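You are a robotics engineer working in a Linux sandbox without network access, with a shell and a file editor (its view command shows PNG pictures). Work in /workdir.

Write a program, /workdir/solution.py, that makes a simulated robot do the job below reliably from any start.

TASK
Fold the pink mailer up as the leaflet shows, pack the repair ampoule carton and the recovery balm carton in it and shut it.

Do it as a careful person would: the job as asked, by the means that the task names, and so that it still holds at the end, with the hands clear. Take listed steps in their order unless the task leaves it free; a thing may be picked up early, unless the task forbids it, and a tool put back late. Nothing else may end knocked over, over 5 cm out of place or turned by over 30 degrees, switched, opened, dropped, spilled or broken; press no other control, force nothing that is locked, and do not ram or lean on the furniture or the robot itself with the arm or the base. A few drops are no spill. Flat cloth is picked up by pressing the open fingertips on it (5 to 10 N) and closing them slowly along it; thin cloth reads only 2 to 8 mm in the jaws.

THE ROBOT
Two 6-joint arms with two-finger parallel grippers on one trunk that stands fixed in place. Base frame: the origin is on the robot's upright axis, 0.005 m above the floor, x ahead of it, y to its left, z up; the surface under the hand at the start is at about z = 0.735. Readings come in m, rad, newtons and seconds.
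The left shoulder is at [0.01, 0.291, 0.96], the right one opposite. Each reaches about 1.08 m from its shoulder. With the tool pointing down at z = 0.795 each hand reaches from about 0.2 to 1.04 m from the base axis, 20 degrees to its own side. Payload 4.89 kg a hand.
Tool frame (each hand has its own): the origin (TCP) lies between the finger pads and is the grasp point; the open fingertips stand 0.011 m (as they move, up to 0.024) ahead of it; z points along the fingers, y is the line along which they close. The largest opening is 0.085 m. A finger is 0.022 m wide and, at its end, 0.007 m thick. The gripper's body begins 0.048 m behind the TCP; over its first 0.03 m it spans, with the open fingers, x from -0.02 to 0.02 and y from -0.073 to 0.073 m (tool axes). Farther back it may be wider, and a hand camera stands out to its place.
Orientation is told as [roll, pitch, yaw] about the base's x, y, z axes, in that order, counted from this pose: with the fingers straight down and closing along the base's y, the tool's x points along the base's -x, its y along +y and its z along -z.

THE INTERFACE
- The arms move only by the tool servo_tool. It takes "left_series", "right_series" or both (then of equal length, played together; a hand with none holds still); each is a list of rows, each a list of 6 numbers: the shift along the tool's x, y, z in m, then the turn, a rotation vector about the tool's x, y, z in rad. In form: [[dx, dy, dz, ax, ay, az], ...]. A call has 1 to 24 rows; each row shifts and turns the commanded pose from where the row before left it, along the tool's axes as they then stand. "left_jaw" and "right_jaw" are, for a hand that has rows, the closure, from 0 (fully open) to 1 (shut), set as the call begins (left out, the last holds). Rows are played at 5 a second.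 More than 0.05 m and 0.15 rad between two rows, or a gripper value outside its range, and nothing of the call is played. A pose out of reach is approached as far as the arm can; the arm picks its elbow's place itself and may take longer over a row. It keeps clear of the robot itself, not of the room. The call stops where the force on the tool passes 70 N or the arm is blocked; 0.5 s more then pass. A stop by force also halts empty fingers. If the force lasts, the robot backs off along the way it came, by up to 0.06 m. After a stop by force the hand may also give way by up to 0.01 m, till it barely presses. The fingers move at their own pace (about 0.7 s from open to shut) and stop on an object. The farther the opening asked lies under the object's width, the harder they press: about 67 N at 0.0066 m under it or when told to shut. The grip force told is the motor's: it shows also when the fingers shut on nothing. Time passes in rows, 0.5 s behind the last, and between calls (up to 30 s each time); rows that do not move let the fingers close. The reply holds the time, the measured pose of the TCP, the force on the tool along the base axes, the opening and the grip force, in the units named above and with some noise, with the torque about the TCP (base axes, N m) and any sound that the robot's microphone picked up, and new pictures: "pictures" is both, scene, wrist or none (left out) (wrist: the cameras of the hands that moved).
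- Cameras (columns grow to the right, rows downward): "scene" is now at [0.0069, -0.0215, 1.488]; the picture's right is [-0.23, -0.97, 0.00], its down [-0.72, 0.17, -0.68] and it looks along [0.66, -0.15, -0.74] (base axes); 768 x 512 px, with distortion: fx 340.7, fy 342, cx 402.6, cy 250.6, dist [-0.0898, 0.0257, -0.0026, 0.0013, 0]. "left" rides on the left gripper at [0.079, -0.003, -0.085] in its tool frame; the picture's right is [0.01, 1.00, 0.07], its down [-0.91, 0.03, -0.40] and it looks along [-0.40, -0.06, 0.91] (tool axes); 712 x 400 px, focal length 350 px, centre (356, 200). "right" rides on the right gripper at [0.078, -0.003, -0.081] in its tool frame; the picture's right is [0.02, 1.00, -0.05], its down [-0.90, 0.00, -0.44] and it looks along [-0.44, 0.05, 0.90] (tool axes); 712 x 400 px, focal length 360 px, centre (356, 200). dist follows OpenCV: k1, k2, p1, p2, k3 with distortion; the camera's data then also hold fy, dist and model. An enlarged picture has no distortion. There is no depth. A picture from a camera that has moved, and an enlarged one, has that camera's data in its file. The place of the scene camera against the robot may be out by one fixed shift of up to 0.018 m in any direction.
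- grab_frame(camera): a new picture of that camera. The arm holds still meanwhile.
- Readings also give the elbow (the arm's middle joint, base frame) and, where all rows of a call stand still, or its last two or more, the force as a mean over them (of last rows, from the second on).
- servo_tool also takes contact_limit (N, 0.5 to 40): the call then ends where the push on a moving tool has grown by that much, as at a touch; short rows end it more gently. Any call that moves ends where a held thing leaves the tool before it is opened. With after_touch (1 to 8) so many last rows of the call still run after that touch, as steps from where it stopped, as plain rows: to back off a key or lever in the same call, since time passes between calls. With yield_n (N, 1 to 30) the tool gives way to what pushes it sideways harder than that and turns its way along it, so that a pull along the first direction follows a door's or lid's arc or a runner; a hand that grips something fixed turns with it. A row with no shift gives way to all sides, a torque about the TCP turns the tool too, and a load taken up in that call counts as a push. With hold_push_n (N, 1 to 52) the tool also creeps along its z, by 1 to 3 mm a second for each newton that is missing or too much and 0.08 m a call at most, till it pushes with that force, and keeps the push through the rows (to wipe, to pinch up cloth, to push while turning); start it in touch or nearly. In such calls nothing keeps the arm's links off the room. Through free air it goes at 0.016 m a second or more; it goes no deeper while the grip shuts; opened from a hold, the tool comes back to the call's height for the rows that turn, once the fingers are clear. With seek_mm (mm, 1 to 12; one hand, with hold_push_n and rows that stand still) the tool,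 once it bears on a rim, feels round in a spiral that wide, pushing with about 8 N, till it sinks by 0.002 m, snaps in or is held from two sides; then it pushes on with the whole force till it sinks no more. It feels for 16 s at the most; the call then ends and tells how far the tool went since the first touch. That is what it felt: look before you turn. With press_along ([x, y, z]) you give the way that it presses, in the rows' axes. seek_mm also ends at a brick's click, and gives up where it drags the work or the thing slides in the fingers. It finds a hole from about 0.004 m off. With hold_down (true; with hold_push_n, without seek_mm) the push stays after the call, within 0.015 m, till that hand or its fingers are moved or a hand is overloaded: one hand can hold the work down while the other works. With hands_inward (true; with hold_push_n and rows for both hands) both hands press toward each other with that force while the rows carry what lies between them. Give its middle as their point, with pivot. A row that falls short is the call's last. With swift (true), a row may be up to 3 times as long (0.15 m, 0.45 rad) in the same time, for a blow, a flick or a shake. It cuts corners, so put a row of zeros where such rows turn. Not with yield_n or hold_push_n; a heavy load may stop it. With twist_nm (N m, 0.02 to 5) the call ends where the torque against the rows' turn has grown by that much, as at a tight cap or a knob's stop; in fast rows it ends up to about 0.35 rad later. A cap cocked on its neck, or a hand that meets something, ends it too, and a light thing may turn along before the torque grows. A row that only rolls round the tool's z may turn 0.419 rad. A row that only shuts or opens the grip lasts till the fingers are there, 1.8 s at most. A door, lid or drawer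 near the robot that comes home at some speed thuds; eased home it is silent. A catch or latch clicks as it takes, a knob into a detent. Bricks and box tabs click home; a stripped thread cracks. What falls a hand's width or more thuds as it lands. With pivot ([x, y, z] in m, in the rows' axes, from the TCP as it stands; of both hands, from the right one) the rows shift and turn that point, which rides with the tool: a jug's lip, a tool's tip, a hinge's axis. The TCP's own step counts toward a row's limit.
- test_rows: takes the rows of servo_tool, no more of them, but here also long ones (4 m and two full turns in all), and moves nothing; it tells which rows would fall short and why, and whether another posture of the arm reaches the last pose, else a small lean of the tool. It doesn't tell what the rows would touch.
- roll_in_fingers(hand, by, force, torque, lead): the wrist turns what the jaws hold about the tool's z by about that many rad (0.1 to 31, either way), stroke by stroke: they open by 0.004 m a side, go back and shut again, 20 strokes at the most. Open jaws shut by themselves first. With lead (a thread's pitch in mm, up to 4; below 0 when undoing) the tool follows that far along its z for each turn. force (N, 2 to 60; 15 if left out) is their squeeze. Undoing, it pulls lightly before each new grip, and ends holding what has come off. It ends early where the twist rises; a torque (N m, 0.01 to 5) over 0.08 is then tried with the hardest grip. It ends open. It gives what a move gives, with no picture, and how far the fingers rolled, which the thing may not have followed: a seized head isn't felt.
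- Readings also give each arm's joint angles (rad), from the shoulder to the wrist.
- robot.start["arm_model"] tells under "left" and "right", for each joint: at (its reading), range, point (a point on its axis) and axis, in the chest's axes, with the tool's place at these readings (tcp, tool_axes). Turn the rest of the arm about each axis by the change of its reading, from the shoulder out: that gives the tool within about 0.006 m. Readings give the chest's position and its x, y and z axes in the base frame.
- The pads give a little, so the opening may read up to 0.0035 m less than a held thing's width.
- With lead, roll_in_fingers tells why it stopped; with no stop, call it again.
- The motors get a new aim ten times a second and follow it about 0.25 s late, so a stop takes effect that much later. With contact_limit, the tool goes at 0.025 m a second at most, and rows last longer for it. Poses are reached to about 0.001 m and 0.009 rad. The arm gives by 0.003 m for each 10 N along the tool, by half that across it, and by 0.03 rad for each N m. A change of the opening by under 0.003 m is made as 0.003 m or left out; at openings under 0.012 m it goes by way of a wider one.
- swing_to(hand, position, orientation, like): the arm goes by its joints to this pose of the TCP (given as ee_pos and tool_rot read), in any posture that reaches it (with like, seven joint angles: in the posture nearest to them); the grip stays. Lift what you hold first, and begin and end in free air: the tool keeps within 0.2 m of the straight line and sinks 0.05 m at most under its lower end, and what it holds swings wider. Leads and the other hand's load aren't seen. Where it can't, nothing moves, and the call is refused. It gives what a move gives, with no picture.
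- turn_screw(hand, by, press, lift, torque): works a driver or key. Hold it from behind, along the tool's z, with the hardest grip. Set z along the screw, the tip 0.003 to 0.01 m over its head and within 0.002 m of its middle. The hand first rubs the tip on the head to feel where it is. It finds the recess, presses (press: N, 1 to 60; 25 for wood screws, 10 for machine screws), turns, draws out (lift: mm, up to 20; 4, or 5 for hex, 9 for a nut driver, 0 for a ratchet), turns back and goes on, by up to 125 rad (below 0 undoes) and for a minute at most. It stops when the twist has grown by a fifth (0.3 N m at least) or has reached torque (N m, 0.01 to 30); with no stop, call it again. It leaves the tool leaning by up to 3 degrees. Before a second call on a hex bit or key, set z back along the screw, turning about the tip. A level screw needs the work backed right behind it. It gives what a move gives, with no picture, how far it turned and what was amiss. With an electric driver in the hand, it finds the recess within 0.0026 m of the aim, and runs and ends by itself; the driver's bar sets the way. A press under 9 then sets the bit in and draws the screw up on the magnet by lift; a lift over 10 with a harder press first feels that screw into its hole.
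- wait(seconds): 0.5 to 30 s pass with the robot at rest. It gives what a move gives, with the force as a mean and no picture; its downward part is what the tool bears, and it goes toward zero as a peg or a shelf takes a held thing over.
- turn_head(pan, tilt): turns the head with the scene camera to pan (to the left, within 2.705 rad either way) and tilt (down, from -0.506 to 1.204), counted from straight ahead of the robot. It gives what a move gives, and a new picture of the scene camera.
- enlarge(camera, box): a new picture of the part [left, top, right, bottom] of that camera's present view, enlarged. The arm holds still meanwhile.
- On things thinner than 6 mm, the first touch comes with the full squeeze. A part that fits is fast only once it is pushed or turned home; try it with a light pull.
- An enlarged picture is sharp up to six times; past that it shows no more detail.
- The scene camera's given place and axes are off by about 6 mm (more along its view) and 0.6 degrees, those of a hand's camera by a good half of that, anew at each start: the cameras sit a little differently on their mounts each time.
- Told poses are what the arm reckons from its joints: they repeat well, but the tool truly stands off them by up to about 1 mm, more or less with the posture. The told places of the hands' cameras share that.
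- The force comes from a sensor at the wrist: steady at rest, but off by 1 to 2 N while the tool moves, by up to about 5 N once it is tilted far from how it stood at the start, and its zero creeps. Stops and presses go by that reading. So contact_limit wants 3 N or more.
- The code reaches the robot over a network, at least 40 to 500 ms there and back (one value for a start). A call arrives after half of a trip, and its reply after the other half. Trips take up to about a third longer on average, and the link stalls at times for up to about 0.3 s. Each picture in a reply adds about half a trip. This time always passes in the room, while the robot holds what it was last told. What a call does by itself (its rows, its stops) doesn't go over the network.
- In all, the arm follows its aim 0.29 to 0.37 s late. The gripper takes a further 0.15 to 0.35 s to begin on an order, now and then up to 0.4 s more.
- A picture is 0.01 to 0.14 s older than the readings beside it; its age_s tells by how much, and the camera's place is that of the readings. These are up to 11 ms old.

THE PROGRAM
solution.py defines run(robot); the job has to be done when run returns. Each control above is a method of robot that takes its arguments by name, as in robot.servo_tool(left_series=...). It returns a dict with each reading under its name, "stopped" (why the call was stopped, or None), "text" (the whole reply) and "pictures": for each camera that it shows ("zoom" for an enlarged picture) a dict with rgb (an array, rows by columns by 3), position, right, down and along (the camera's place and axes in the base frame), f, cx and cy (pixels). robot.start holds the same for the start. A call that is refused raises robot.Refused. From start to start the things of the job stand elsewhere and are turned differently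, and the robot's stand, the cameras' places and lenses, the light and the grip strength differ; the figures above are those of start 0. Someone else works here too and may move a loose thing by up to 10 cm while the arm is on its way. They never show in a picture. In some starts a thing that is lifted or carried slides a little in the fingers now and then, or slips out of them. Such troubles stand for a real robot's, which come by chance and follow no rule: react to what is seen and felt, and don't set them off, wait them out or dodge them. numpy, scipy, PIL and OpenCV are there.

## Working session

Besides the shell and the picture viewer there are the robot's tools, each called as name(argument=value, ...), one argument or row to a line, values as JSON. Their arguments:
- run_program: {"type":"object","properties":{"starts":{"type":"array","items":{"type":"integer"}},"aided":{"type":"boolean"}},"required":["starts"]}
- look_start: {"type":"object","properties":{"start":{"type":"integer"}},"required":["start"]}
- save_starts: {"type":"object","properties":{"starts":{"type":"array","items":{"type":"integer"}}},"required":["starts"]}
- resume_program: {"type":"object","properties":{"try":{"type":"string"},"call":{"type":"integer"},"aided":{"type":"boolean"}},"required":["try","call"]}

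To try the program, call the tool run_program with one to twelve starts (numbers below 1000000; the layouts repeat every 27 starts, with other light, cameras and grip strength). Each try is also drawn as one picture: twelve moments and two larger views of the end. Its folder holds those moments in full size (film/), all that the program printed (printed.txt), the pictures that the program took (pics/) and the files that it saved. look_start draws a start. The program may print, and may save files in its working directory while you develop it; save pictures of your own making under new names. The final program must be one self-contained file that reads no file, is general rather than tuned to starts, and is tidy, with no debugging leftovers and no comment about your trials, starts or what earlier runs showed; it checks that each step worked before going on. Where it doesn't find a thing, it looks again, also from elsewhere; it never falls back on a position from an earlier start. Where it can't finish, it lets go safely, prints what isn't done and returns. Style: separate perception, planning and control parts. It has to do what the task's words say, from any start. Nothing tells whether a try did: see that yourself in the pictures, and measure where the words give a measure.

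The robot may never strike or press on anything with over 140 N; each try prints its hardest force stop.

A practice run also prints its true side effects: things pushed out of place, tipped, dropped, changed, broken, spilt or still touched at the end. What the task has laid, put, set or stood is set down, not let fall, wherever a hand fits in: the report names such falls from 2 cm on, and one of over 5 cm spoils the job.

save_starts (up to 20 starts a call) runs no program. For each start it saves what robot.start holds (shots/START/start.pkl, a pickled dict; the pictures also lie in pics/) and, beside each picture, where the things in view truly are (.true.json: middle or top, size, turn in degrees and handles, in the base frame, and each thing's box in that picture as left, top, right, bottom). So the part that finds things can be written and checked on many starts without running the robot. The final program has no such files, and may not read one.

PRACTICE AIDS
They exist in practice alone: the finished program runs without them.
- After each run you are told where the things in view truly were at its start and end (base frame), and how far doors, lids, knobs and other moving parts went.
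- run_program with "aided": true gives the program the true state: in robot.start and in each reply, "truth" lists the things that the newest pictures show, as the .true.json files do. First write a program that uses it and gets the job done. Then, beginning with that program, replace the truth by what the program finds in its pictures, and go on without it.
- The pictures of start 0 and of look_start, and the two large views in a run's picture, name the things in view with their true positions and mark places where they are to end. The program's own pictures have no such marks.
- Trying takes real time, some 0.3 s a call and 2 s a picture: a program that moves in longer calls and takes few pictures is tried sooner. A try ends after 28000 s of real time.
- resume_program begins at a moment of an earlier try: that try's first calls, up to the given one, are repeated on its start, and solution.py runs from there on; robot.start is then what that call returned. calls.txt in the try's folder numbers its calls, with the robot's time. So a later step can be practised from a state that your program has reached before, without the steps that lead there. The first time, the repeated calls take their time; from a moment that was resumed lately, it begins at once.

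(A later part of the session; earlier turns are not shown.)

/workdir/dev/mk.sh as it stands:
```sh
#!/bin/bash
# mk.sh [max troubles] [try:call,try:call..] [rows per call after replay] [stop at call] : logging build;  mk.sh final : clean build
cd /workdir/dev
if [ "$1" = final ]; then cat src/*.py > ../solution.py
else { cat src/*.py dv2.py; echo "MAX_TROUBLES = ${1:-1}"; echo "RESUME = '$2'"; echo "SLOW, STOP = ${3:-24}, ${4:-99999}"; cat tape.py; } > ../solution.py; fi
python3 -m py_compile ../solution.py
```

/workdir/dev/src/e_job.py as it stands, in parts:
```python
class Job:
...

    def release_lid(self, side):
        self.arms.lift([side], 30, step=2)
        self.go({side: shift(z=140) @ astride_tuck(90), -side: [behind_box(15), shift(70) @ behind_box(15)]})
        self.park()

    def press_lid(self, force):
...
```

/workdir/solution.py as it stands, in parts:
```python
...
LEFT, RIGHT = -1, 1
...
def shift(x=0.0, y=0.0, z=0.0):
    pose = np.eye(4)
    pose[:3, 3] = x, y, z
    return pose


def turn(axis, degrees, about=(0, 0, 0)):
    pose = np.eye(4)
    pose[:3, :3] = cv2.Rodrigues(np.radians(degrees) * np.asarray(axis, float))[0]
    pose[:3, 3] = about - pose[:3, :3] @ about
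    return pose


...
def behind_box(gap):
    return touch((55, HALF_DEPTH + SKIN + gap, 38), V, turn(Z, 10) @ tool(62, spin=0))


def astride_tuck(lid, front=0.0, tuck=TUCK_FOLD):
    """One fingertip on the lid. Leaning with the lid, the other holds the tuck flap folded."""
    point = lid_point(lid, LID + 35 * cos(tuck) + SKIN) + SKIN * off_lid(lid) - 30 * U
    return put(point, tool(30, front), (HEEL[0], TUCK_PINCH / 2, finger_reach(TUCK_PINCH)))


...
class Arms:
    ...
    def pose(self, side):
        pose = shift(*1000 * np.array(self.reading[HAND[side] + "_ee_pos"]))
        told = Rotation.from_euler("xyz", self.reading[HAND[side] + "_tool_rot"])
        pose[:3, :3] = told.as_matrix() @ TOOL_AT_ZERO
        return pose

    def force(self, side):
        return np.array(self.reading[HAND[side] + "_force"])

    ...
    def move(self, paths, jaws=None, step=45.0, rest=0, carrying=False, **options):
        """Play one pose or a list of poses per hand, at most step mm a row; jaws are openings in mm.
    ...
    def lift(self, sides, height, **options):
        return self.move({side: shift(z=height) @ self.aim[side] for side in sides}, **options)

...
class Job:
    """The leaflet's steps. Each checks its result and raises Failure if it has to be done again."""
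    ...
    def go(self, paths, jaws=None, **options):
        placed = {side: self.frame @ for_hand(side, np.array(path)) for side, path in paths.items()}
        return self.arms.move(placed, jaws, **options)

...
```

resume_program(
  try="092_start87",
  call=287,
  aided=true,
)

```text
start 87: the program ran to its end; ended at 665 s after 36 calls; force stops 0; side effects: the hand isn't clear of care ampoules; picture: runs/094_start87/film.png
truly, at the start (base frame, m): pink mailer middle [0.687, -0.269, 0.733], turned -80.0 degrees; repair ampoule carton middle [0.77, 0.078, 0.742], turned -132.0 degrees; pink mailer inside top [0.691, -0.269, 0.735], turned -80.0 degrees; recovery balm carton middle [0.671, -0.535, 0.74], turned -112.0 degrees; pink mailer right front ear middle [0.624, -0.394, 0.733], turned to -0.0 degrees (shut 90.0, open 0.0); pink mailer front wall middle [0.603, -0.284, 0.733], turned to 0.0 degrees (shut 90.0, open 0.0); pink mailer right outer wall middle [0.708, -0.39, 0.733], turned to -0.0 degrees (shut 90.0, open 0.0); pink mailer right wall top middle [0.715, -0.424, 0.733], turned to 0.0 degrees (shut 90.0, open 0.0); pink mailer right inner wall middle [0.721, -0.458, 0.733], turned to 0.0 degrees (shut 90.0, open 0.0); pink mailer left front ear middle [0.585, -0.175, 0.733], turned to -0.0 degrees (shut 90.0, open 0.0); pink mailer left inner wall middle [0.653, -0.081, 0.733], turned to 0.0 degrees (shut 90.0, open 0.0); pink mailer left wall top middle [0.659, -0.114, 0.733], turned to 0.0 degrees (shut 90.0, open 0.0); pink mailer right back ear middle [0.789, -0.364, 0.733], turned to 0.0 degrees (shut 90.0, open 0.0); pink mailer left outer wall middle [0.665, -0.149, 0.733], turned to -0.0 degrees (shut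 90.0, open 0.0); pink mailer back wall middle [0.771, -0.254, 0.733], turned to -0.0 degrees (shut 90.0, open 0.0); pink mailer left back ear middle [0.75, -0.145, 0.733], turned to 0.0 degrees (shut 90.0, open 0.0)
truly, at the end (base frame, m): pink mailer middle [0.628, -0.218, 0.733], turned -93.0 degrees; pink mailer lid middle [0.629, -0.218, 0.794], turned to 91.5 degrees (shut 90.0, open 0.0); pink mailer front wall middle [0.574, -0.215, 0.764], turned to 89.3 degrees (shut 90.0, open 0.0); pink mailer tuck flap middle [0.577, -0.216, 0.764], turned to 88.1 degrees (shut 90.0, open 0.0); pink mailer back wall middle [0.682, -0.22, 0.765], turned to 91.0 degrees (shut 90.0, open 0.0); pink mailer left lid wing middle [0.633, -0.141, 0.771], turned to 96.3 degrees (shut 90.0, open 0.0); pink mailer left inner wall middle [0.632, -0.134, 0.765], turned to 86.0 degrees (shut 90.0, open 0.0); pink mailer left wall top middle [0.632, -0.13, 0.796], turned to 93.3 degrees (shut 90.0, open 0.0); pink mailer left outer wall middle [0.633, -0.127, 0.765], turned to 89.6 degrees (shut 90.0, open 0.0); pink mailer left front ear middle [0.602, -0.129, 0.764], turned to 89.5 degrees (shut 90.0, open 0.0); pink mailer right wall top middle [0.625, -0.305, 0.796], turned to 93.8 degrees (shut 90.0, open 0.0); pink mailer right inner wall middle [0.625, -0.302, 0.765], turned to 85.5 degrees (shut 90.0, open 0.0); pink mailer right outer wall middle [0.624, -0.309, 0.765], turned to 89.6 degrees (shut 90.0, open 0.0)
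truly, parts that move: pink mailer right front ear turns from 90 (shut) to 0 (open) degrees: -0 at the start, -0 to -0 on the way, -0 at the end; pink mailer front wall turns from 90 (shut) to 0 (open) degrees: 0 at the start, 0 to 89.3 on the way, 89.3 at the end; pink mailer right outer wall turns from 90 (shut) to 0 (open) degrees: -0 at the start, -0 to 89.6 on the way, 89.6 at the end; pink mailer right wall top turns from 90 (shut) to 0 (open) degrees: 0 at the start, 0 to 93.8 on the way, 93.8 at the end; pink mailer right inner wall turns from 90 (shut) to 0 (open) degrees: 0 at the start, 0 to 85.5 on the way, 85.5 at the end; pink mailer left front ear turns from 90 (shut) to 0 (open) degrees: -0 at the start, -0 to 89.5 on the way, 89.5 at the end; pink mailer left inner wall turns from 90 (shut) to 0 (open) degrees: 0 at the start, 0 to 86 on the way, 86 at the end; pink mailer left wall top turns from 90 (shut) to 0 (open) degrees: 0 at the start, 0 to 93.3 on the way, 93.3 at the end
  pink mailer left front ear [-88.  -31.1  33. ] 89.5  92.0 None
    pink mailer left inner wall [-84.1   0.1  34. ] 86.0  92.0 None
    pink mailer left lid wing [-77.1   0.3  40. ] 96.3  92.0 None
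    pink mailer left outer wall [-91.   -0.2  34. ] 89.6  92.0 None
    pink mailer left wall top [-88.1  -0.1  65. ] 93.3  92.0 None
    pink mailer lid [ 0.  0. 63.] 91.1  92.0 None
    pink mailer right inner wall [84.1 -0.1 34. ] 85.5  92.0 None
    pink mailer right outer wall [91.   0.2 34. ] 89.6  92.0 None
    pink mailer right wall top [87.1  0.  65. ] 93.8  92.0 None
    pink mailer tuck flap [ -0.2 -52.   33. ] 88.5  92.0 None
press 10 short -3.3 F [0.2 0.7 1.7] L [ 1.   4.1 -1.3] {'lid': 91.5, 'front wall': 89.3, 'tuck flap': 88.1, 'back wall': 91.1, 'left lid wing': 96.3}
held short -3.2 F [0.1 0.6 1.7] L [ 1.   4.2 -1.2] {'lid': 91.5, 'front wall': 89.3, 'tuck flap': 88.1, 'back wall': 91.1, 'left lid wing': 96.3}
off short 11.9 F [ 0.1  0.2 -0.1] L [ 0.8  4.2 -1.1] {'lid': 91.5, 'back wall': 91.1, 'front wall': 89.3, 'tuck flap': 88.1, 'left lid wing': 96.3}
press 20 short -4.1 F [-0.7  0.2  2.8] L [ 0.9  4.2 -1.3] {'lid': 91.5, 'front wall': 89.3, 'tuck flap': 88.1, 'back wall': 91.1, 'left lid wing': 96.3}
held short -3.4 F [0.3 0.3 4.1] L [ 1.   4.1 -1.3] {'lid': 91.5, 'front wall': 89.3, 'tuck flap': 88.1, 'back wall': 91.0, 'left lid wing': 96.3}
off short 10.3 F [ 0.2  0.5 -0.1] L [ 0.9  4.1 -1.4] {'lid': 91.5, 'front wall': 89.3, 'tuck flap': 88.1, 'back wall': 91.0, 'left lid wing': 96.3}
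waited short 10.3 F [ 0.2  0.5 -0.1] L [ 0.9  4.1 -1.4] {'lid': 91.5, 'front wall': 89.3, 'tuck flap': 88.1, 'back wall': 91.0, 'left lid wing': 96.3}
== end
    pink mailer [ 0. -0.  2.] None  0.0 0
    pink mailer back wall [-0.8 54.  34. ] 91.0  93.0 None
    pink mailer front wall [ -0.2 -54.1  33. ] 89.3  93.0 None
    pink mailer left front ear [-87.5 -30.6  33. ] 89.5  93.0 None
    pink mailer left inner wall [-84.1  -0.4  34. ] 86.0  93.0 None
    pink mailer left lid wing [-77.2   1.   40. ] 96.3  93.0 None
    pink mailer left outer wall [-91.1   0.2  34. ] 89.6  93.0 None
    pink mailer left wall top [-88.1  -0.6  65. ] 93.3  93.0 None
    pink mailer lid [-0.1  1.  63. ] 91.5  93.0 None
    pink mailer right inner wall [84.   1.4 34. ] 85.5  93.0 None
    pink mailer right outer wall [91.1  0.8 34. ] 89.6  93.0 None
    pink mailer right wall top [87.   1.6 65. ] 93.8  93.0 None
    pink mailer tuck flap [  0.7 -51.   33. ] 88.1  93.0 None
```

```bash
cd /workdir && grep -v "^    " runs/094_start87/printed.txt; grep -i "carton\|wing \[" runs/094_start87/printed.txt; ls runs/094_start87; cat runs/092_start87/pics/338_right.json | head -c 900; ls runs/092_start87/pics | tail -5
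```

```text
== pressed
start short -3.2 F [ 0.1 -0.1  3.5] L [ 0.9  4.3 -1.3] {'lid': 91.4, 'front wall': 89.3, 'tuck flap': 88.2, 'back wall': 91.1, 'left lid wing': 96.3}
up short -2.5 F [ 0.3  0.5 -0.1] L [ 1.   4.  -1.2] {'lid': 91.2, 'front wall': 89.3, 'tuck flap': 88.4, 'back wall': 91.1, 'left lid wing': 96.3}
up short -0.3 F [ 0.4  0.8 -0.5] L [ 0.9  4.3 -1.3] {'lid': 91.1, 'front wall': 89.3, 'tuck flap': 88.5, 'back wall': 91.1, 'left lid wing': 96.3}
up short 1.8 F [ 0.4  0.4 -0.4] L [ 0.9  4.3 -1.1] {'lid': 91.1, 'front wall': 89.3, 'tuck flap': 88.5, 'back wall': 91.1, 'left lid wing': 96.3}
up short 3.5 F [ 0.5  0.8 -0.3] L [ 1.1  4.3 -1.2] {'lid': 91.1, 'front wall': 89.3, 'tuck flap': 88.5, 'back wall': 91.1, 'left lid wing': 96.3}
up short 5.8 F [-0.   0.5 -0.2] L [ 0.9  4.3 -1.3] {'lid': 91.1, 'front wall': 89.3, 'tuck flap': 88.5, 'back wall': 91.1, 'left lid wing': 96.3}
up short 7.8 F [-0.   0.3 -0.7] L [ 1.   4.1 -1.2] {'lid': 91.1, 'front wall': 89.3, 'tuck flap': 88.5, 'back wall': 91.1, 'left lid wing': 96.3}
== released
press 10 short -3.3 F [0.2 0.7 1.7] L [ 1.   4.1 -1.3] {'lid': 91.5, 'front wall': 89.3, 'tuck flap': 88.1, 'back wall': 91.1, 'left lid wing': 96.3}
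held short -3.2 F [0.1 0.6 1.7] L [ 1.   4.2 -1.2] {'lid': 91.5, 'front wall': 89.3, 'tuck flap': 88.1, 'back wall': 91.1, 'left lid wing': 96.3}
off short 11.9 F [ 0.1  0.2 -0.1] L [ 0.8  4.2 -1.1] {'lid': 91.5, 'back wall': 91.1, 'front wall': 89.3, 'tuck flap': 88.1, 'left lid wing': 96.3}
press 20 short -4.1 F [-0.7  0.2  2.8] L [ 0.9  4.2 -1.3] {'lid': 91.5, 'front wall': 89.3, 'tuck flap': 88.1, 'back wall': 91.1, 'left lid wing': 96.3}
held short -3.4 F [0.3 0.3 4.1] L [ 1.   4.1 -1.3] {'lid': 91.5, 'front wall': 89.3, 'tuck flap': 88.1, 'back wall': 91.0, 'left lid wing': 96.3}
off short 10.3 F [ 0.2  0.5 -0.1] L [ 0.9  4.1 -1.4] {'lid': 91.5, 'front wall': 89.3, 'tuck flap': 88.1, 'back wall': 91.0, 'left lid wing': 96.3}
waited short 10.3 F [ 0.2  0.5 -0.1] L [ 0.9  4.1 -1.4] {'lid': 91.5, 'front wall': 89.3, 'tuck flap': 88.1, 'back wall': 91.0, 'left lid wing': 96.3}
== end
    pink mailer left lid wing [-77.1   1.3  40. ] 96.3  92.0 None
    pink mailer left lid wing [-77.1   0.3  40. ] 96.3  92.0 None
    pink mailer left lid wing [-77.2   1.   40. ] 96.3  93.0 None
calls.txt
film
film.png
pics
printed.txt
solution.py
{"position": [0.622, -0.4999, 0.9562], "right": [0.9985, -0.049, 0.0246], "down": [-0.0133, -0.6511, -0.7589], "along": [0.0532, 0.7575, -0.6507], "f": 354.2, "cx": 356.0, "cy": 200.0, "age_s": 0.046}330_right.png
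336_zoom.json
336_zoom.png
338_right.json
338_right.png
```

```bash
cd /workdir/dev
cat > x6.py <<'E'

def run(robot):
    np.set_printoptions(suppress=True, linewidth=200, precision=1)
    seen = {}
    def note(r):
        new = {t['name']: t for t in r.get('truth') or []}; seen.update(new); return new
    for c in ('left', 'right', 'scene'): g = robot.grab_frame(camera=c); note(g)
    class R:
        start = dict(robot.start, pictures=g['pictures'])
        def __getattr__(s, n): return getattr(robot, n)
    job = Job(R()); arms = job.arms; m = seen['pink mailer']
    F = job.frame = shift(*1000*np.array(m['centre'])-(0,0,2))@turn(Z, m['yaw'])
    def show(tag):
        new = note(robot.grab_frame(camera='right'))
        if 'pink mailer lid' not in new: new.update(note(robot.grab_frame(camera='scene')))
        print(tag, 't %.1f' % arms.reading['time_s'], 'short %.1f' % (arms.pose(RIGHT)[2,3]-(F@astride_tuck(90))[2,3]), 'F', F[:3,:3].T@arms.force(RIGHT), 'L', F[:3,:3].T@arms.force(LEFT),
              {n[12:]: (t['now'], t['centre'][2]) for n, t in new.items() if 'now' in t and 'centre' in t and ('lid' in n or 'tuck' in n or n.endswith(('front wall', 'back wall')))})
    show('start')
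    arms.lift([RIGHT], 30, step=2); show('lifted')
    for k in range(4):
        arms.move({LEFT: shift(*F[:3,1]*1.5)@arms.aim[LEFT]}, rest=1); show('back off')
    job.go({LEFT: behind_box(15)}); show('clear')
    robot.wait(seconds=10); show('waited')
    arms.lift([RIGHT], -32, step=3, contact_limit=10); show('pressed alone')
    arms.lift([RIGHT], 6, step=0.5); show('slow off')
    arms.lift([RIGHT], 24, step=2); show('off')
    robot.wait(seconds=20); show('waited')
E
cat src/*.py x6.py > ../solution.py && python3 -m py_compile ../solution.py
```

```text
(no output)
```

resume_program(
  try="092_start87",
  call=287,
  aided=true,
)

```text
start 87: the program ran to its end; ended at 671 s after 26 calls; force stops 0; side effects: none; picture: runs/095_start87/film.png
truly, at the start (base frame, m): pink mailer middle [0.687, -0.269, 0.733], turned -80.0 degrees; repair ampoule carton middle [0.77, 0.078, 0.742], turned -132.0 degrees; pink mailer inside top [0.691, -0.269, 0.735], turned -80.0 degrees; recovery balm carton middle [0.671, -0.535, 0.74], turned -112.0 degrees; pink mailer right front ear middle [0.624, -0.394, 0.733], turned to -0.0 degrees (shut 90.0, open 0.0); pink mailer front wall middle [0.603, -0.284, 0.733], turned to 0.0 degrees (shut 90.0, open 0.0); pink mailer right outer wall middle [0.708, -0.39, 0.733], turned to -0.0 degrees (shut 90.0, open 0.0); pink mailer right wall top middle [0.715, -0.424, 0.733], turned to 0.0 degrees (shut 90.0, open 0.0); pink mailer right inner wall middle [0.721, -0.458, 0.733], turned to 0.0 degrees (shut 90.0, open 0.0); pink mailer left front ear middle [0.585, -0.175, 0.733], turned to -0.0 degrees (shut 90.0, open 0.0); pink mailer left inner wall middle [0.653, -0.081, 0.733], turned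 to 0.0 degrees (shut 90.0, open 0.0); pink mailer left wall top middle [0.659, -0.114, 0.733], turned to 0.0 degrees (shut 90.0, open 0.0); pink mailer right back ear middle [0.789, -0.364, 0.733], turned to 0.0 degrees (shut 90.0, open 0.0); pink mailer left outer wall middle [0.665, -0.149, 0.733], turned to -0.0 degrees (shut 90.0, open 0.0); pink mailer back wall middle [0.771, -0.254, 0.733], turned to -0.0 degrees (shut 90.0, open 0.0); pink mailer left back ear middle [0.75, -0.145, 0.733], turned to 0.0 degrees (shut 90.0, open 0.0)
truly, at the end (base frame, m): pink mailer middle [0.629, -0.218, 0.733], turned -92.0 degrees; pink mailer lid middle [0.63, -0.218, 0.794], turned to 91.5 degrees (shut 90.0, open 0.0); pink mailer back wall middle [0.683, -0.22, 0.765], turned to 91.0 degrees (shut 90.0, open 0.0); pink mailer left lid wing middle [0.633, -0.141, 0.771], turned to 96.3 degrees (shut 90.0, open 0.0); pink mailer front wall middle [0.575, -0.216, 0.764], turned to 89.3 degrees (shut 90.0, open 0.0); pink mailer tuck flap middle [0.578, -0.216, 0.764], turned to 88.1 degrees (shut 90.0, open 0.0); pink mailer left inner wall middle [0.632, -0.134, 0.765], turned to 86.0 degrees (shut 90.0, open 0.0); pink mailer left wall top middle [0.632, -0.13, 0.796], turned to 93.3 degrees (shut 90.0, open 0.0); pink mailer left outer wall middle [0.632, -0.127, 0.765], turned to 89.6 degrees (shut 90.0, open 0.0); pink mailer left front ear middle [0.602, -0.129, 0.764], turned to 89.5 degrees (shut 90.0, open 0.0); pink mailer right wall top middle [0.626, -0.305, 0.796], turned to 93.8 degrees (shut 90.0, open 0.0); pink mailer right inner wall middle [0.626, -0.302, 0.765], turned to 85.5 degrees (shut 90.0, open 0.0); pink mailer right outer wall middle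 [0.626, -0.309, 0.765], turned to 89.6 degrees (shut 90.0, open 0.0)
truly, parts that move: pink mailer right front ear turns from 90 (shut) to 0 (open) degrees: -0 at the start, -0 to -0 on the way, -0 at the end; pink mailer front wall turns from 90 (shut) to 0 (open) degrees: 0 at the start, 0 to 89.3 on the way, 89.3 at the end; pink mailer right outer wall turns from 90 (shut) to 0 (open) degrees: -0 at the start, -0 to 89.6 on the way, 89.6 at the end; pink mailer right wall top turns from 90 (shut) to 0 (open) degrees: 0 at the start, 0 to 93.8 on the way, 93.8 at the end; pink mailer right inner wall turns from 90 (shut) to 0 (open) degrees: 0 at the start, 0 to 85.5 on the way, 85.5 at the end; pink mailer left front ear turns from 90 (shut) to 0 (open) degrees: -0 at the start, -0 to 89.5 on the way, 89.5 at the end; pink mailer left inner wall turns from 90 (shut) to 0 (open) degrees: 0 at the start, 0 to 86 on the way, 86 at the end; pink mailer left wall top turns from 90 (shut) to 0 (open) degrees: 0 at the start, 0 to 93.3 on the way, 93.3 at the end
start t 617.7 short -3.2 F [ 0.1 -0.1  3.5] L [ 0.9  4.3 -1.3] {'lid': (91.4, 0.794), 'front wall': (89.3, 0.764), 'tuck flap': (88.2, 0.764), 'back wall': (91.1, 0.765), 'left lid wing': (96.3, 0.771)}
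lifted t 622.3 short 25.1 F [-0.   0.2  0. ] L [ 1.   4.3 -1.2] {'back wall': (91.0, 0.765), 'lid': (88.2, 0.797), 'left lid wing': (96.3, 0.774), 'tuck flap': (91.4, 0.77), 'front wall': (89.3, 0.764)}
back off t 623.6 short 25.1 F [0.3 0.3 0.2] L [ 0.9  4.1 -1.1] {'back wall': (91.0, 0.765), 'lid': (88.2, 0.797), 'left lid wing': (96.3, 0.774), 'tuck flap': (91.4, 0.77), 'front wall': (89.3, 0.764)}
back off t 625.0 short 25.1 F [0.1 0.5 0. ] L [ 0.7  4.1 -1.6] {'lid': (88.2, 0.797), 'back wall': (91.0, 0.765), 'left lid wing': (96.3, 0.774), 'tuck flap': (91.4, 0.77), 'front wall': (89.3, 0.764)}
back off t 626.4 short 25.1 F [ 0.2  0.4 -0.1] L [ 0.7  3.8 -1.4] {'lid': (88.2, 0.797), 'back wall': (91.0, 0.765), 'left lid wing': (96.3, 0.774), 'tuck flap': (91.4, 0.77), 'front wall': (89.3, 0.764)}
back off t 627.8 short 25.1 F [ 0.2  0.3 -0.1] L [ 0.7  4.  -1.4] {'lid': (88.2, 0.797), 'back wall': (91.0, 0.765), 'tuck flap': (91.4, 0.77), 'left lid wing': (96.3, 0.774), 'front wall': (89.3, 0.764)}
clear t 629.2 short 25.1 F [0.1 0.3 0.1] L [ 0.9  4.5 -1.5] {'lid': (88.2, 0.797), 'back wall': (91.0, 0.765), 'tuck flap': (91.4, 0.77), 'left lid wing': (96.3, 0.774), 'front wall': (89.3, 0.764)}
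waited t 629.2 short 25.1 F [0.1 0.3 0.1] L [ 0.9  4.5 -1.5] {'lid': (88.2, 0.797), 'back wall': (91.0, 0.765), 'tuck flap': (91.4, 0.77), 'left lid wing': (96.3, 0.774), 'front wall': (89.3, 0.764)}
pressed alone t 643.3 short -3.6 F [-0.8  0.5  9.3] L [ 0.6  4.4 -1.7] {'lid': (91.5, 0.794), 'front wall': (89.3, 0.764), 'tuck flap': (88.1, 0.763), 'back wall': (91.0, 0.765), 'left lid wing': (96.3, 0.771)}
slow off t 646.7 short -1.2 F [0.4 0.7 0. ] L [ 0.7  4.3 -1.6] {'lid': (91.5, 0.794), 'front wall': (89.3, 0.764), 'tuck flap': (88.1, 0.764), 'back wall': (91.0, 0.765), 'left lid wing': (96.3, 0.771)}
off t 650.1 short 23.3 F [ 0.4  0.4 -0.5] L [ 0.8  4.2 -1.8] {'lid': (91.5, 0.794), 'back wall': (91.0, 0.765), 'left lid wing': (96.3, 0.771), 'front wall': (89.3, 0.764), 'tuck flap': (88.1, 0.764)}
waited t 650.1 short 23.3 F [ 0.4  0.4 -0.5] L [ 0.8  4.2 -1.8] {'lid': (91.5, 0.794), 'back wall': (91.0, 0.765), 'left lid wing': (96.3, 0.771), 'front wall': (89.3, 0.764), 'tuck flap': (88.1, 0.764)}
```

```bash
cd /workdir/dev && ./mk.sh final && cmp ../solution.py old/final_092.py && echo restored; cat $(ls -d ../runs/*_start87 | tail -1)/printed.txt
```

```text
restored
start t 617.7 short -3.2 F [ 0.1 -0.1  3.5] L [ 0.9  4.3 -1.3] {'lid': (91.4, 0.794), 'front wall': (89.3, 0.764), 'tuck flap': (88.2, 0.764), 'back wall': (91.1, 0.765), 'left lid wing': (96.3, 0.771)}
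lifted t 622.3 short 25.1 F [-0.   0.2  0. ] L [ 1.   4.3 -1.2] {'back wall': (91.0, 0.765), 'lid': (88.2, 0.797), 'left lid wing': (96.3, 0.774), 'tuck flap': (91.4, 0.77), 'front wall': (89.3, 0.764)}
back off t 623.6 short 25.1 F [0.3 0.3 0.2] L [ 0.9  4.1 -1.1] {'back wall': (91.0, 0.765), 'lid': (88.2, 0.797), 'left lid wing': (96.3, 0.774), 'tuck flap': (91.4, 0.77), 'front wall': (89.3, 0.764)}
back off t 625.0 short 25.1 F [0.1 0.5 0. ] L [ 0.7  4.1 -1.6] {'lid': (88.2, 0.797), 'back wall': (91.0, 0.765), 'left lid wing': (96.3, 0.774), 'tuck flap': (91.4, 0.77), 'front wall': (89.3, 0.764)}
back off t 626.4 short 25.1 F [ 0.2  0.4 -0.1] L [ 0.7  3.8 -1.4] {'lid': (88.2, 0.797), 'back wall': (91.0, 0.765), 'left lid wing': (96.3, 0.774), 'tuck flap': (91.4, 0.77), 'front wall': (89.3, 0.764)}
back off t 627.8 short 25.1 F [ 0.2  0.3 -0.1] L [ 0.7  4.  -1.4] {'lid': (88.2, 0.797), 'back wall': (91.0, 0.765), 'tuck flap': (91.4, 0.77), 'left lid wing': (96.3, 0.774), 'front wall': (89.3, 0.764)}
clear t 629.2 short 25.1 F [0.1 0.3 0.1] L [ 0.9  4.5 -1.5] {'lid': (88.2, 0.797), 'back wall': (91.0, 0.765), 'tuck flap': (91.4, 0.77), 'left lid wing': (96.3, 0.774), 'front wall': (89.3, 0.764)}
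waited t 629.2 short 25.1 F [0.1 0.3 0.1] L [ 0.9  4.5 -1.5] {'lid': (88.2, 0.797), 'back wall': (91.0, 0.765), 'tuck flap': (91.4, 0.77), 'left lid wing': (96.3, 0.774), 'front wall': (89.3, 0.764)}
pressed alone t 643.3 short -3.6 F [-0.8  0.5  9.3] L [ 0.6  4.4 -1.7] {'lid': (91.5, 0.794), 'front wall': (89.3, 0.764), 'tuck flap': (88.1, 0.763), 'back wall': (91.0, 0.765), 'left lid wing': (96.3, 0.771)}
slow off t 646.7 short -1.2 F [0.4 0.7 0. ] L [ 0.7  4.3 -1.6] {'lid': (91.5, 0.794), 'front wall': (89.3, 0.764), 'tuck flap': (88.1, 0.764), 'back wall': (91.0, 0.765), 'left lid wing': (96.3, 0.771)}
off t 650.1 short 23.3 F [ 0.4  0.4 -0.5] L [ 0.8  4.2 -1.8] {'lid': (91.5, 0.794), 'back wall': (91.0, 0.765), 'left lid wing': (96.3, 0.771), 'front wall': (89.3, 0.764), 'tuck flap': (88.1, 0.764)}
waited t 650.1 short 23.3 F [ 0.4  0.4 -0.5] L [ 0.8  4.2 -1.8] {'lid': (91.5, 0.794), 'back wall': (91.0, 0.765), 'left lid wing': (96.3, 0.771), 'front wall': (89.3, 0.764), 'tuck flap': (88.1, 0.764)}
```

```bash
cd /workdir/dev
python3 - <<'E'
s=open('x6.py').read()
s=s[:s.index("    arms.lift([RIGHT], 30, step=2); show('lifted')")]+"""    arms.lift([RIGHT], 6, step=0.4); show('eased')
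    arms.lift([RIGHT], 24, step=2); show('lifted')
    job.go({RIGHT: shift(z=140) @ astride_tuck(90), LEFT: [behind_box(15), shift(70) @ behind_box(15)]}); show('clear')
    robot.wait(seconds=30); show('waited')
"""
open('x7.py','w').write(s)
E
cat src/*.py x7.py > ../solution.py && python3 -m py_compile ../solution.py
```

```text
(no output)
```

resume_program(
  try="092_start87",
  call=287,
  aided=true,
)

```text
start 87: the program ran to its end; ended at 659 s after 12 calls; force stops 0; side effects: none; picture: runs/096_start87/film.png
truly, at the start (base frame, m): pink mailer middle [0.687, -0.269, 0.733], turned -80.0 degrees; repair ampoule carton middle [0.77, 0.078, 0.742], turned -132.0 degrees; pink mailer inside top [0.691, -0.269, 0.735], turned -80.0 degrees; recovery balm carton middle [0.671, -0.535, 0.74], turned -112.0 degrees; pink mailer right front ear middle [0.624, -0.394, 0.733], turned to -0.0 degrees (shut 90.0, open 0.0); pink mailer front wall middle [0.603, -0.284, 0.733], turned to 0.0 degrees (shut 90.0, open 0.0); pink mailer right outer wall middle [0.708, -0.39, 0.733], turned to -0.0 degrees (shut 90.0, open 0.0); pink mailer right wall top middle [0.715, -0.424, 0.733], turned to 0.0 degrees (shut 90.0, open 0.0); pink mailer right inner wall middle [0.721, -0.458, 0.733], turned to 0.0 degrees (shut 90.0, open 0.0); pink mailer left front ear middle [0.585, -0.175, 0.733], turned to -0.0 degrees (shut 90.0, open 0.0); pink mailer left inner wall middle [0.653, -0.081, 0.733], turned to 0.0 degrees (shut 90.0, open 0.0); pink mailer left wall top middle [0.659, -0.114, 0.733], turned to 0.0 degrees (shut 90.0, open 0.0); pink mailer right back ear middle [0.789, -0.364, 0.733], turned to 0.0 degrees (shut 90.0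, open 0.0); pink mailer left outer wall middle [0.665, -0.149, 0.733], turned to -0.0 degrees (shut 90.0, open 0.0); pink mailer back wall middle [0.771, -0.254, 0.733], turned to -0.0 degrees (shut 90.0, open 0.0); pink mailer left back ear middle [0.75, -0.145, 0.733], turned to 0.0 degrees (shut 90.0, open 0.0)
truly, at the end (base frame, m): pink mailer middle [0.629, -0.218, 0.733], turned -92.0 degrees; pink mailer left outer wall middle [0.632, -0.127, 0.765], turned to 89.6 degrees (shut 90.0, open 0.0); pink mailer left wall top middle [0.632, -0.13, 0.796], turned to 93.3 degrees (shut 90.0, open 0.0); pink mailer left inner wall middle [0.632, -0.134, 0.765], turned to 86.0 degrees (shut 90.0, open 0.0); pink mailer left lid wing middle [0.632, -0.141, 0.771], turned to 96.3 degrees (shut 90.0, open 0.0); pink mailer back wall middle [0.682, -0.22, 0.765], turned to 91.1 degrees (shut 90.0, open 0.0); pink mailer lid middle [0.629, -0.218, 0.794], turned to 91.3 degrees (shut 90.0, open 0.0); pink mailer front wall middle [0.574, -0.216, 0.764], turned to 89.3 degrees (shut 90.0, open 0.0); pink mailer tuck flap middle [0.577, -0.216, 0.764], turned to 88.3 degrees (shut 90.0, open 0.0); pink mailer right wall top middle [0.626, -0.305, 0.796], turned to 93.8 degrees (shut 90.0, open 0.0); pink mailer right inner wall middle [0.626, -0.302, 0.765], turned to 85.5 degrees (shut 90.0, open 0.0); pink mailer right outer wall middle [0.626, -0.309, 0.765], turned to 89.6 degrees (shut 90.0, open 0.0)
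truly, parts that move: pink mailer right front ear turns from 90 (shut) to 0 (open) degrees: -0 at the start, -0 to -0 on the way, -0 at the end; pink mailer front wall turns from 90 (shut) to 0 (open) degrees: 0 at the start, 0 to 89.3 on the way, 89.3 at the end; pink mailer right outer wall turns from 90 (shut) to 0 (open) degrees: -0 at the start, -0 to 89.6 on the way, 89.6 at the end; pink mailer right wall top turns from 90 (shut) to 0 (open) degrees: 0 at the start, 0 to 93.8 on the way, 93.8 at the end; pink mailer right inner wall turns from 90 (shut) to 0 (open) degrees: 0 at the start, 0 to 85.5 on the way, 85.5 at the end; pink mailer left front ear turns from 90 (shut) to 0 (open) degrees: -0 at the start, -0 to 89.5 on the way, 89.5 at the end; pink mailer left inner wall turns from 90 (shut) to 0 (open) degrees: 0 at the start, 0 to 86 on the way, 86 at the end; pink mailer left wall top turns from 90 (shut) to 0 (open) degrees: 0 at the start, 0 to 93.3 on the way, 93.3 at the end
start t 617.7 short -3.2 F [ 0.1 -0.1  3.5] L [ 0.9  4.3 -1.3] {'lid': (91.4, 0.794), 'front wall': (89.3, 0.764), 'tuck flap': (88.2, 0.764), 'back wall': (91.1, 0.765), 'left lid wing': (96.3, 0.771)}
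eased t 622.3 short 1.1 F [ 0.1  0.3 -0.1] L [ 1.3  4.1 -1.1] {'lid': (91.3, 0.794), 'front wall': (89.3, 0.764), 'tuck flap': (88.3, 0.764), 'back wall': (91.1, 0.765), 'left lid wing': (96.3, 0.771)}
lifted t 625.7 short 25.1 F [ 0.2  0.3 -0.2] L [ 1.   4.2 -1.2] {'back wall': (91.1, 0.765), 'lid': (91.3, 0.794), 'left lid wing': (96.3, 0.771), 'front wall': (89.3, 0.764), 'tuck flap': (88.3, 0.764)}
clear t 627.7 short 138.0 F [-0.1  0.4 -0.4] L [ 0.9  4.2 -1.9] {'left lid wing': (96.3, 0.771), 'back wall': (91.1, 0.765), 'lid': (91.3, 0.794), 'front wall': (89.3, 0.764), 'tuck flap': (88.3, 0.764)}
waited t 627.7 short 138.0 F [-0.1  0.4 -0.4] L [ 0.9  4.2 -1.9] {'left lid wing': (96.3, 0.771), 'back wall': (91.1, 0.765), 'lid': (91.3, 0.794), 'front wall': (89.3, 0.764), 'tuck flap': (88.3, 0.764)}
```

```bash
cd /workdir/dev && ./mk.sh final && cmp ../solution.py old/final_092.py && echo restored; ls ../runs | sed 's/.*start//' | sort -n | uniq | tr '\n' ' '
```

```text
restored
0 1 2 3 4 5 6 7 8 9 10 11 12 13 14 15 16 17 18 19 20 21 22 23 24 25 26 27 28 29 30 31 32 33 34 35 36 37 38 39 40 41 42 43 44 46 47 52 55 56 57 58 59 61 64 68 81 82 83 84 85 86 87 88 90 91 92 98 117 119 144 
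```

```bash
cd /workdir/dev && python3 - <<'E'
p='src/e_job.py'; s=open(p).read()
old='''    def release_lid(self, side):
        self.arms.lift([side], 30, step=2)
'''
new='''    def release_lid(self, side):
        """Ease off, so that the tuck flap's friction takes the lid's spring over."""
        self.arms.lift([side], 6, step=0.4)
        self.arms.lift([side], 24, step=2)
'''
if old in s: open(p,'w').write(s.replace(old,new))
E
./mk.sh final && diff old/final_092.py ../solution.py; cp ../solution.py old/final_097.py
```

```text
1529c1529,1531
<         self.arms.lift([side], 30, step=2)
---
>         """Ease off, so that the tuck flap's friction takes the lid's spring over."""
>         self.arms.lift([side], 6, step=0.4)
>         self.arms.lift([side], 24, step=2)
```

run_program(
  starts=[108,111,116,120,123,128,130,132,133,134],
  aided=false,
)

```text
start 108: the program ran to its end; ended at 660 s after 302 calls; force stops 0; side effects: none; picture: runs/097_start108/film.png
truly, at the start (base frame, m): pink mailer middle [0.665, -0.172, 0.736], turned -99.0 degrees; repair ampoule carton middle [0.768, 0.091, 0.744], turned -83.0 degrees; pink mailer inside top [0.669, -0.173, 0.738], turned -99.0 degrees; recovery balm carton middle [0.621, -0.568, 0.744], turned -71.0 degrees; pink mailer right inner wall middle [0.634, -0.361, 0.736], turned to 0.0 degrees (shut 90.0, open 0.0); pink mailer left front ear middle [0.601, -0.049, 0.736], turned to -0.0 degrees (shut 90.0, open 0.0); pink mailer left inner wall middle [0.697, 0.017, 0.736], turned to 0.0 degrees (shut 90.0, open 0.0); pink mailer right wall top middle [0.639, -0.328, 0.736], turned to 0.0 degrees (shut 90.0, open 0.0); pink mailer left wall top middle [0.691, -0.017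, 0.736], turned to 0.0 degrees (shut 90.0, open 0.0); pink mailer left outer wall middle [0.685, -0.051, 0.736], turned to -0.0 degrees (shut 90.0, open 0.0); pink mailer right outer wall middle [0.645, -0.293, 0.736], turned to -0.0 degrees (shut 90.0, open 0.0); pink mailer right back ear middle [0.73, -0.296, 0.736], turned to 0.0 degrees (shut 90.0, open 0.0); pink mailer right front ear middle [0.564, -0.268, 0.736], turned to -0.0 degrees (shut 90.0, open 0.0); blue plug middle [0.692, -0.754, 0.741], turned 74.0 degrees; yellow plug middle [0.721, -0.744, 0.741], turned 74.0 degrees; red plug middle [0.749, -0.734, 0.741], turned -94.0 degrees
truly, at the end (base frame, m): pink mailer middle [0.628, -0.185, 0.736], turned -97.0 degrees; repair ampoule carton middle [0.637, -0.151, 0.747], turned -96.0 degrees; pink mailer inside top [0.632, -0.186, 0.738], turned -97.0 degrees; pink mailer right wall top middle [0.617, -0.273, 0.799], turned to 93.5 degrees (shut 90.0, open 0.0); pink mailer left wall top middle [0.638, -0.098, 0.799], turned to 86.4 degrees (shut 90.0, open 0.0); pink mailer right outer wall middle [0.617, -0.276, 0.768], turned to 89.6 degrees (shut 90.0, open 0.0); pink mailer left front ear middle [0.608, -0.095, 0.767], turned to 89.5 degrees (shut 90.0, open 0.0); pink mailer left outer wall middle [0.639, -0.095, 0.768], turned to 89.6 degrees (shut 90.0, open 0.0); pink mailer right inner wall middle [0.617, -0.269, 0.768], turned to 85.8 degrees (shut 90.0, open 0.0); pink mailer left inner wall middle [0.638, -0.102, 0.769], turned to 93.0 degrees (shut 90.0, open 0.0); pink mailer right lid wing middle [0.62, -0.262, 0.774], turned to 97.6 degrees (shut 90.0, open 0.0); pink mailer left lid wing middle [0.638, -0.109, 0.774], turned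 to 94.8 degrees (shut 90.0, open 0.0); pink mailer right back ear middle [0.646, -0.276, 0.766], turned to 89.5 degrees (shut 90.0, open 0.0); pink mailer lid middle [0.628, -0.186, 0.797], turned to 91.5 degrees (shut 90.0, open 0.0); pink mailer front wall middle [0.574, -0.179, 0.767], turned to 89.3 degrees (shut 90.0, open 0.0); pink mailer tuck flap middle [0.577, -0.179, 0.767], turned to 88.1 degrees (shut 90.0, open 0.0)
truly, parts that move: pink mailer right inner wall turns from 90 (shut) to 0 (open) degrees: 0 at the start, 0 to 105.3 on the way, 85.8 at the end; pink mailer left front ear turns from 90 (shut) to 0 (open) degrees: -0 at the start, -0 to 145.3 on the way, 89.5 at the end; pink mailer left inner wall turns from 90 (shut) to 0 (open) degrees: 0 at the start, 0 to 104.6 on the way, 93 at the end; pink mailer right wall top turns from 90 (shut) to 0 (open) degrees: 0 at the start, 0 to 99.5 on the way, 93.5 at the end; pink mailer left wall top turns from 90 (shut) to 0 (open) degrees: 0 at the start, 0 to 99.5 on the way, 86.4 at the end; pink mailer left outer wall turns from 90 (shut) to 0 (open) degrees: -0 at the start, -0 to 90.4 on the way, 89.6 at the end; pink mailer right outer wall turns from 90 (shut) to 0 (open) degrees: -0 at the start, -0 to 90.4 on the way, 89.6 at the end; pink mailer right back ear turns from 90 (shut) to 0 (open) degrees: 0 at the start, 0 to 140 on the way, 89.5 at the end
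The mailer is folded, packed and shut.

start 111: the program ran to its end; ended at 659 s after 303 calls; force stops 0; side effects: none; picture: runs/097_start111/film.png
truly, at the start (base frame, m): pink mailer middle [0.779, 0.139, 0.746], turned -48.0 degrees; repair ampoule carton middle [0.829, 0.451, 0.754], turned -64.0 degrees; pink mailer inside top [0.782, 0.141, 0.747], turned -48.0 degrees; recovery balm carton middle [0.928, -0.174, 0.754], turned -89.0 degrees; pink mailer left inner wall middle [0.651, 0.28, 0.746], turned to 0.0 degrees (shut 90.0, open 0.0); pink mailer left wall top middle [0.674, 0.255, 0.746], turned to 0.0 degrees (shut 90.0, open 0.0); pink mailer left back ear middle [0.767, 0.278, 0.746], turned to 0.0 degrees (shut 90.0, open 0.0); pink mailer left outer wall middle [0.697, 0.229, 0.746], turned to -0.0 degrees (shut 90.0, open 0.0); pink mailer left lid wing middle [0.836, 0.329, 0.746], turned to 0.0 degrees (shut 90.0, open 0.0); pink mailer left front ear middle [0.642, 0.164, 0.746], turned to -0.0 degrees (shut 90.0, open 0.0); pink mailer back wall middle [0.843, 0.196, 0.746], turned to -0.0 degrees (shut 90.0, open 0.0); pink mailer lid middle [0.905, 0.253, 0.746], turned to -0.0 degrees (shut 90.0, open 0.0); pink mailer front wall middle [0.716, 0.081, 0.746], turned to 0.0 degrees (shut 90.0, open 0.0); pink mailer tuck flap middle [0.964, 0.307, 0.746], turned to -0.0 degrees (shut 90.0, open 0.0)
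truly, at the end (base frame, m): pink mailer middle [0.766, 0.069, 0.746], turned -82.0 degrees; pink mailer right wall top middle [0.779, -0.018, 0.809], turned to 90.9 degrees (shut 90.0, open 0.0); pink mailer left wall top middle [0.753, 0.156, 0.808], turned to 93.0 degrees (shut 90.0, open 0.0); pink mailer right front ear middle [0.749, -0.022, 0.776], turned to 89.5 degrees (shut 90.0, open 0.0); pink mailer right outer wall middle [0.78, -0.021, 0.777], turned to 89.6 degrees (shut 90.0, open 0.0); pink mailer left front ear middle [0.723, 0.151, 0.776], turned to 89.5 degrees (shut 90.0, open 0.0); pink mailer left outer wall middle [0.753, 0.159, 0.777], turned to 89.6 degrees (shut 90.0, open 0.0); pink mailer right inner wall middle [0.778, -0.014, 0.778], turned to 88.4 degrees (shut 90.0, open 0.0); pink mailer left inner wall middle [0.754, 0.152, 0.777], turned to 86.4 degrees (shut 90.0, open 0.0); pink mailer right lid wing middle [0.779, -0.007, 0.783], turned to 96.6 degrees (shut 90.0, open 0.0); pink mailer left lid wing middle [0.756, 0.145, 0.783], turned to 96.6 degrees (shut 90.0, open 0.0); blue plug middle [0.997, -0.364, 0.751], turned 94.0 degrees; pink mailer lid middle [0.767, 0.069, 0.806], turned to 91.3 degrees (shut 90.0, open 0.0); yellow plug middle [1.02, -0.345, 0.751], turned 95.0 degrees; blue plug middle [1.0, -0.39, 0.751], turned 92.0 degrees; pink mailer front wall middle [0.712, 0.061, 0.777], turned to 89.2 degrees (shut 90.0, open 0.0)
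truly, parts that move: pink mailer left inner wall turns from 90 (shut) to 0 (open) degrees: 0 at the start, 0 to 105 on the way, 86.4 at the end; pink mailer left wall top turns from 90 (shut) to 0 (open) degrees: 0 at the start, 0 to 98.5 on the way, 93 at the end; pink mailer left back ear turns from 90 (shut) to 0 (open) degrees: 0 at the start, 0 to 139.9 on the way, 89.5 at the end; pink mailer left outer wall turns from 90 (shut) to 0 (open) degrees: -0 at the start, -0 to 90.3 on the way, 89.6 at the end; pink mailer left lid wing turns from 90 (shut) to 0 (open) degrees: 0 at the start, 0 to 172 on the way, 96.6 at the end; pink mailer left front ear turns from 90 (shut) to 0 (open) degrees: -0 at the start, -0 to 144.5 on the way, 89.5 at the end; pink mailer back wall turns from 90 (shut) to 0 (open) degrees: -0 at the start, -0.4 to 103.2 on the way, 91.2 at the end; pink mailer lid turns from 90 (shut) to 0 (open) degrees: -0 at the start, -2.2 to 91.3 on the way, 91.3 at the end
The mailer is folded, packed and shut.

start 116: the program ran to its end; ended at 708 s after 310 calls; force stops 0; side effects: none; picture: runs/097_start116/film.png
truly, at the start (base frame, m): pink mailer middle [0.702, -0.077, 0.74], turned -111.0 degrees; repair ampoule carton middle [0.835, 0.184, 0.748], turned -113.0 degrees; pink mailer inside top [0.706, -0.078, 0.742], turned -111.0 degrees; recovery balm carton middle [0.66, -0.506, 0.748], turned -105.0 degrees; pink mailer right inner wall middle [0.632, -0.255, 0.74], turned to 0.0 degrees (shut 90.0, open 0.0); pink mailer right wall top middle [0.644, -0.223, 0.74], turned to 0.0 degrees (shut 90.0, open 0.0); pink mailer right outer wall middle [0.657, -0.191, 0.74], turned to -0.0 degrees (shut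 90.0, open 0.0); pink mailer right front ear middle [0.583, -0.15, 0.74], turned to -0.0 degrees (shut 90.0, open 0.0); pink mailer right back ear middle [0.74, -0.211, 0.74], turned to 0.0 degrees (shut 90.0, open 0.0); pink mailer right lid wing middle [0.822, -0.235, 0.74], turned to 0.0 degrees (shut 90.0, open 0.0); pink mailer front wall middle [0.623, -0.046, 0.74], turned to 0.0 degrees (shut 90.0, open 0.0); pink mailer back wall middle [0.782, -0.108, 0.74], turned to -0.0 degrees (shut 90.0, open 0.0); blue plug middle [0.705, -0.658, 0.745], turned 73.0 degrees; yellow plug middle [0.733, -0.649, 0.745], turned 74.0 degrees; red plug middle [0.761, -0.639, 0.745], turned -95.0 degrees; green plug middle [0.789, -0.63, 0.745], turned -102.0 degrees
truly, at the end (base frame, m): pink mailer middle [0.66, -0.067, 0.74], turned -103.0 degrees; repair ampoule carton middle [0.674, -0.035, 0.751], turned -103.0 degrees; pink mailer inside top [0.664, -0.068, 0.742], turned -103.0 degrees; pink mailer right wall top middle [0.64, -0.153, 0.803], turned to 93.7 degrees (shut 90.0, open 0.0); pink mailer left wall top middle [0.679, 0.018, 0.803], turned to 89.3 degrees (shut 90.0, open 0.0); pink mailer right front ear middle [0.61, -0.146, 0.771], turned to 89.5 degrees (shut 90.0, open 0.0); pink mailer right outer wall middle [0.64, -0.156, 0.772], turned to 89.6 degrees (shut 90.0, open 0.0); pink mailer left front ear middle [0.649, 0.025, 0.771], turned to 89.5 degrees (shut 90.0, open 0.0); pink mailer left outer wall middle [0.68, 0.022, 0.772], turned to 89.6 degrees (shut 90.0, open 0.0); pink mailer right inner wall middle [0.641, -0.149, 0.772], turned to 85.6 degrees (shut 90.0, open 0.0); pink mailer left inner wall middle [0.678, 0.015, 0.772], turned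 to 90.0 degrees (shut 90.0, open 0.0); pink mailer right lid wing middle [0.644, -0.143, 0.778], turned to 95.7 degrees (shut 90.0, open 0.0); pink mailer left lid wing middle [0.678, 0.008, 0.778], turned to 95.3 degrees (shut 90.0, open 0.0); pink mailer right back ear middle [0.669, -0.159, 0.77], turned to 89.5 degrees (shut 90.0, open 0.0); pink mailer lid middle [0.66, -0.067, 0.801], turned to 91.3 degrees (shut 90.0, open 0.0); pink mailer front wall middle [0.607, -0.055, 0.771], turned to 89.2 degrees (shut 90.0, open 0.0)
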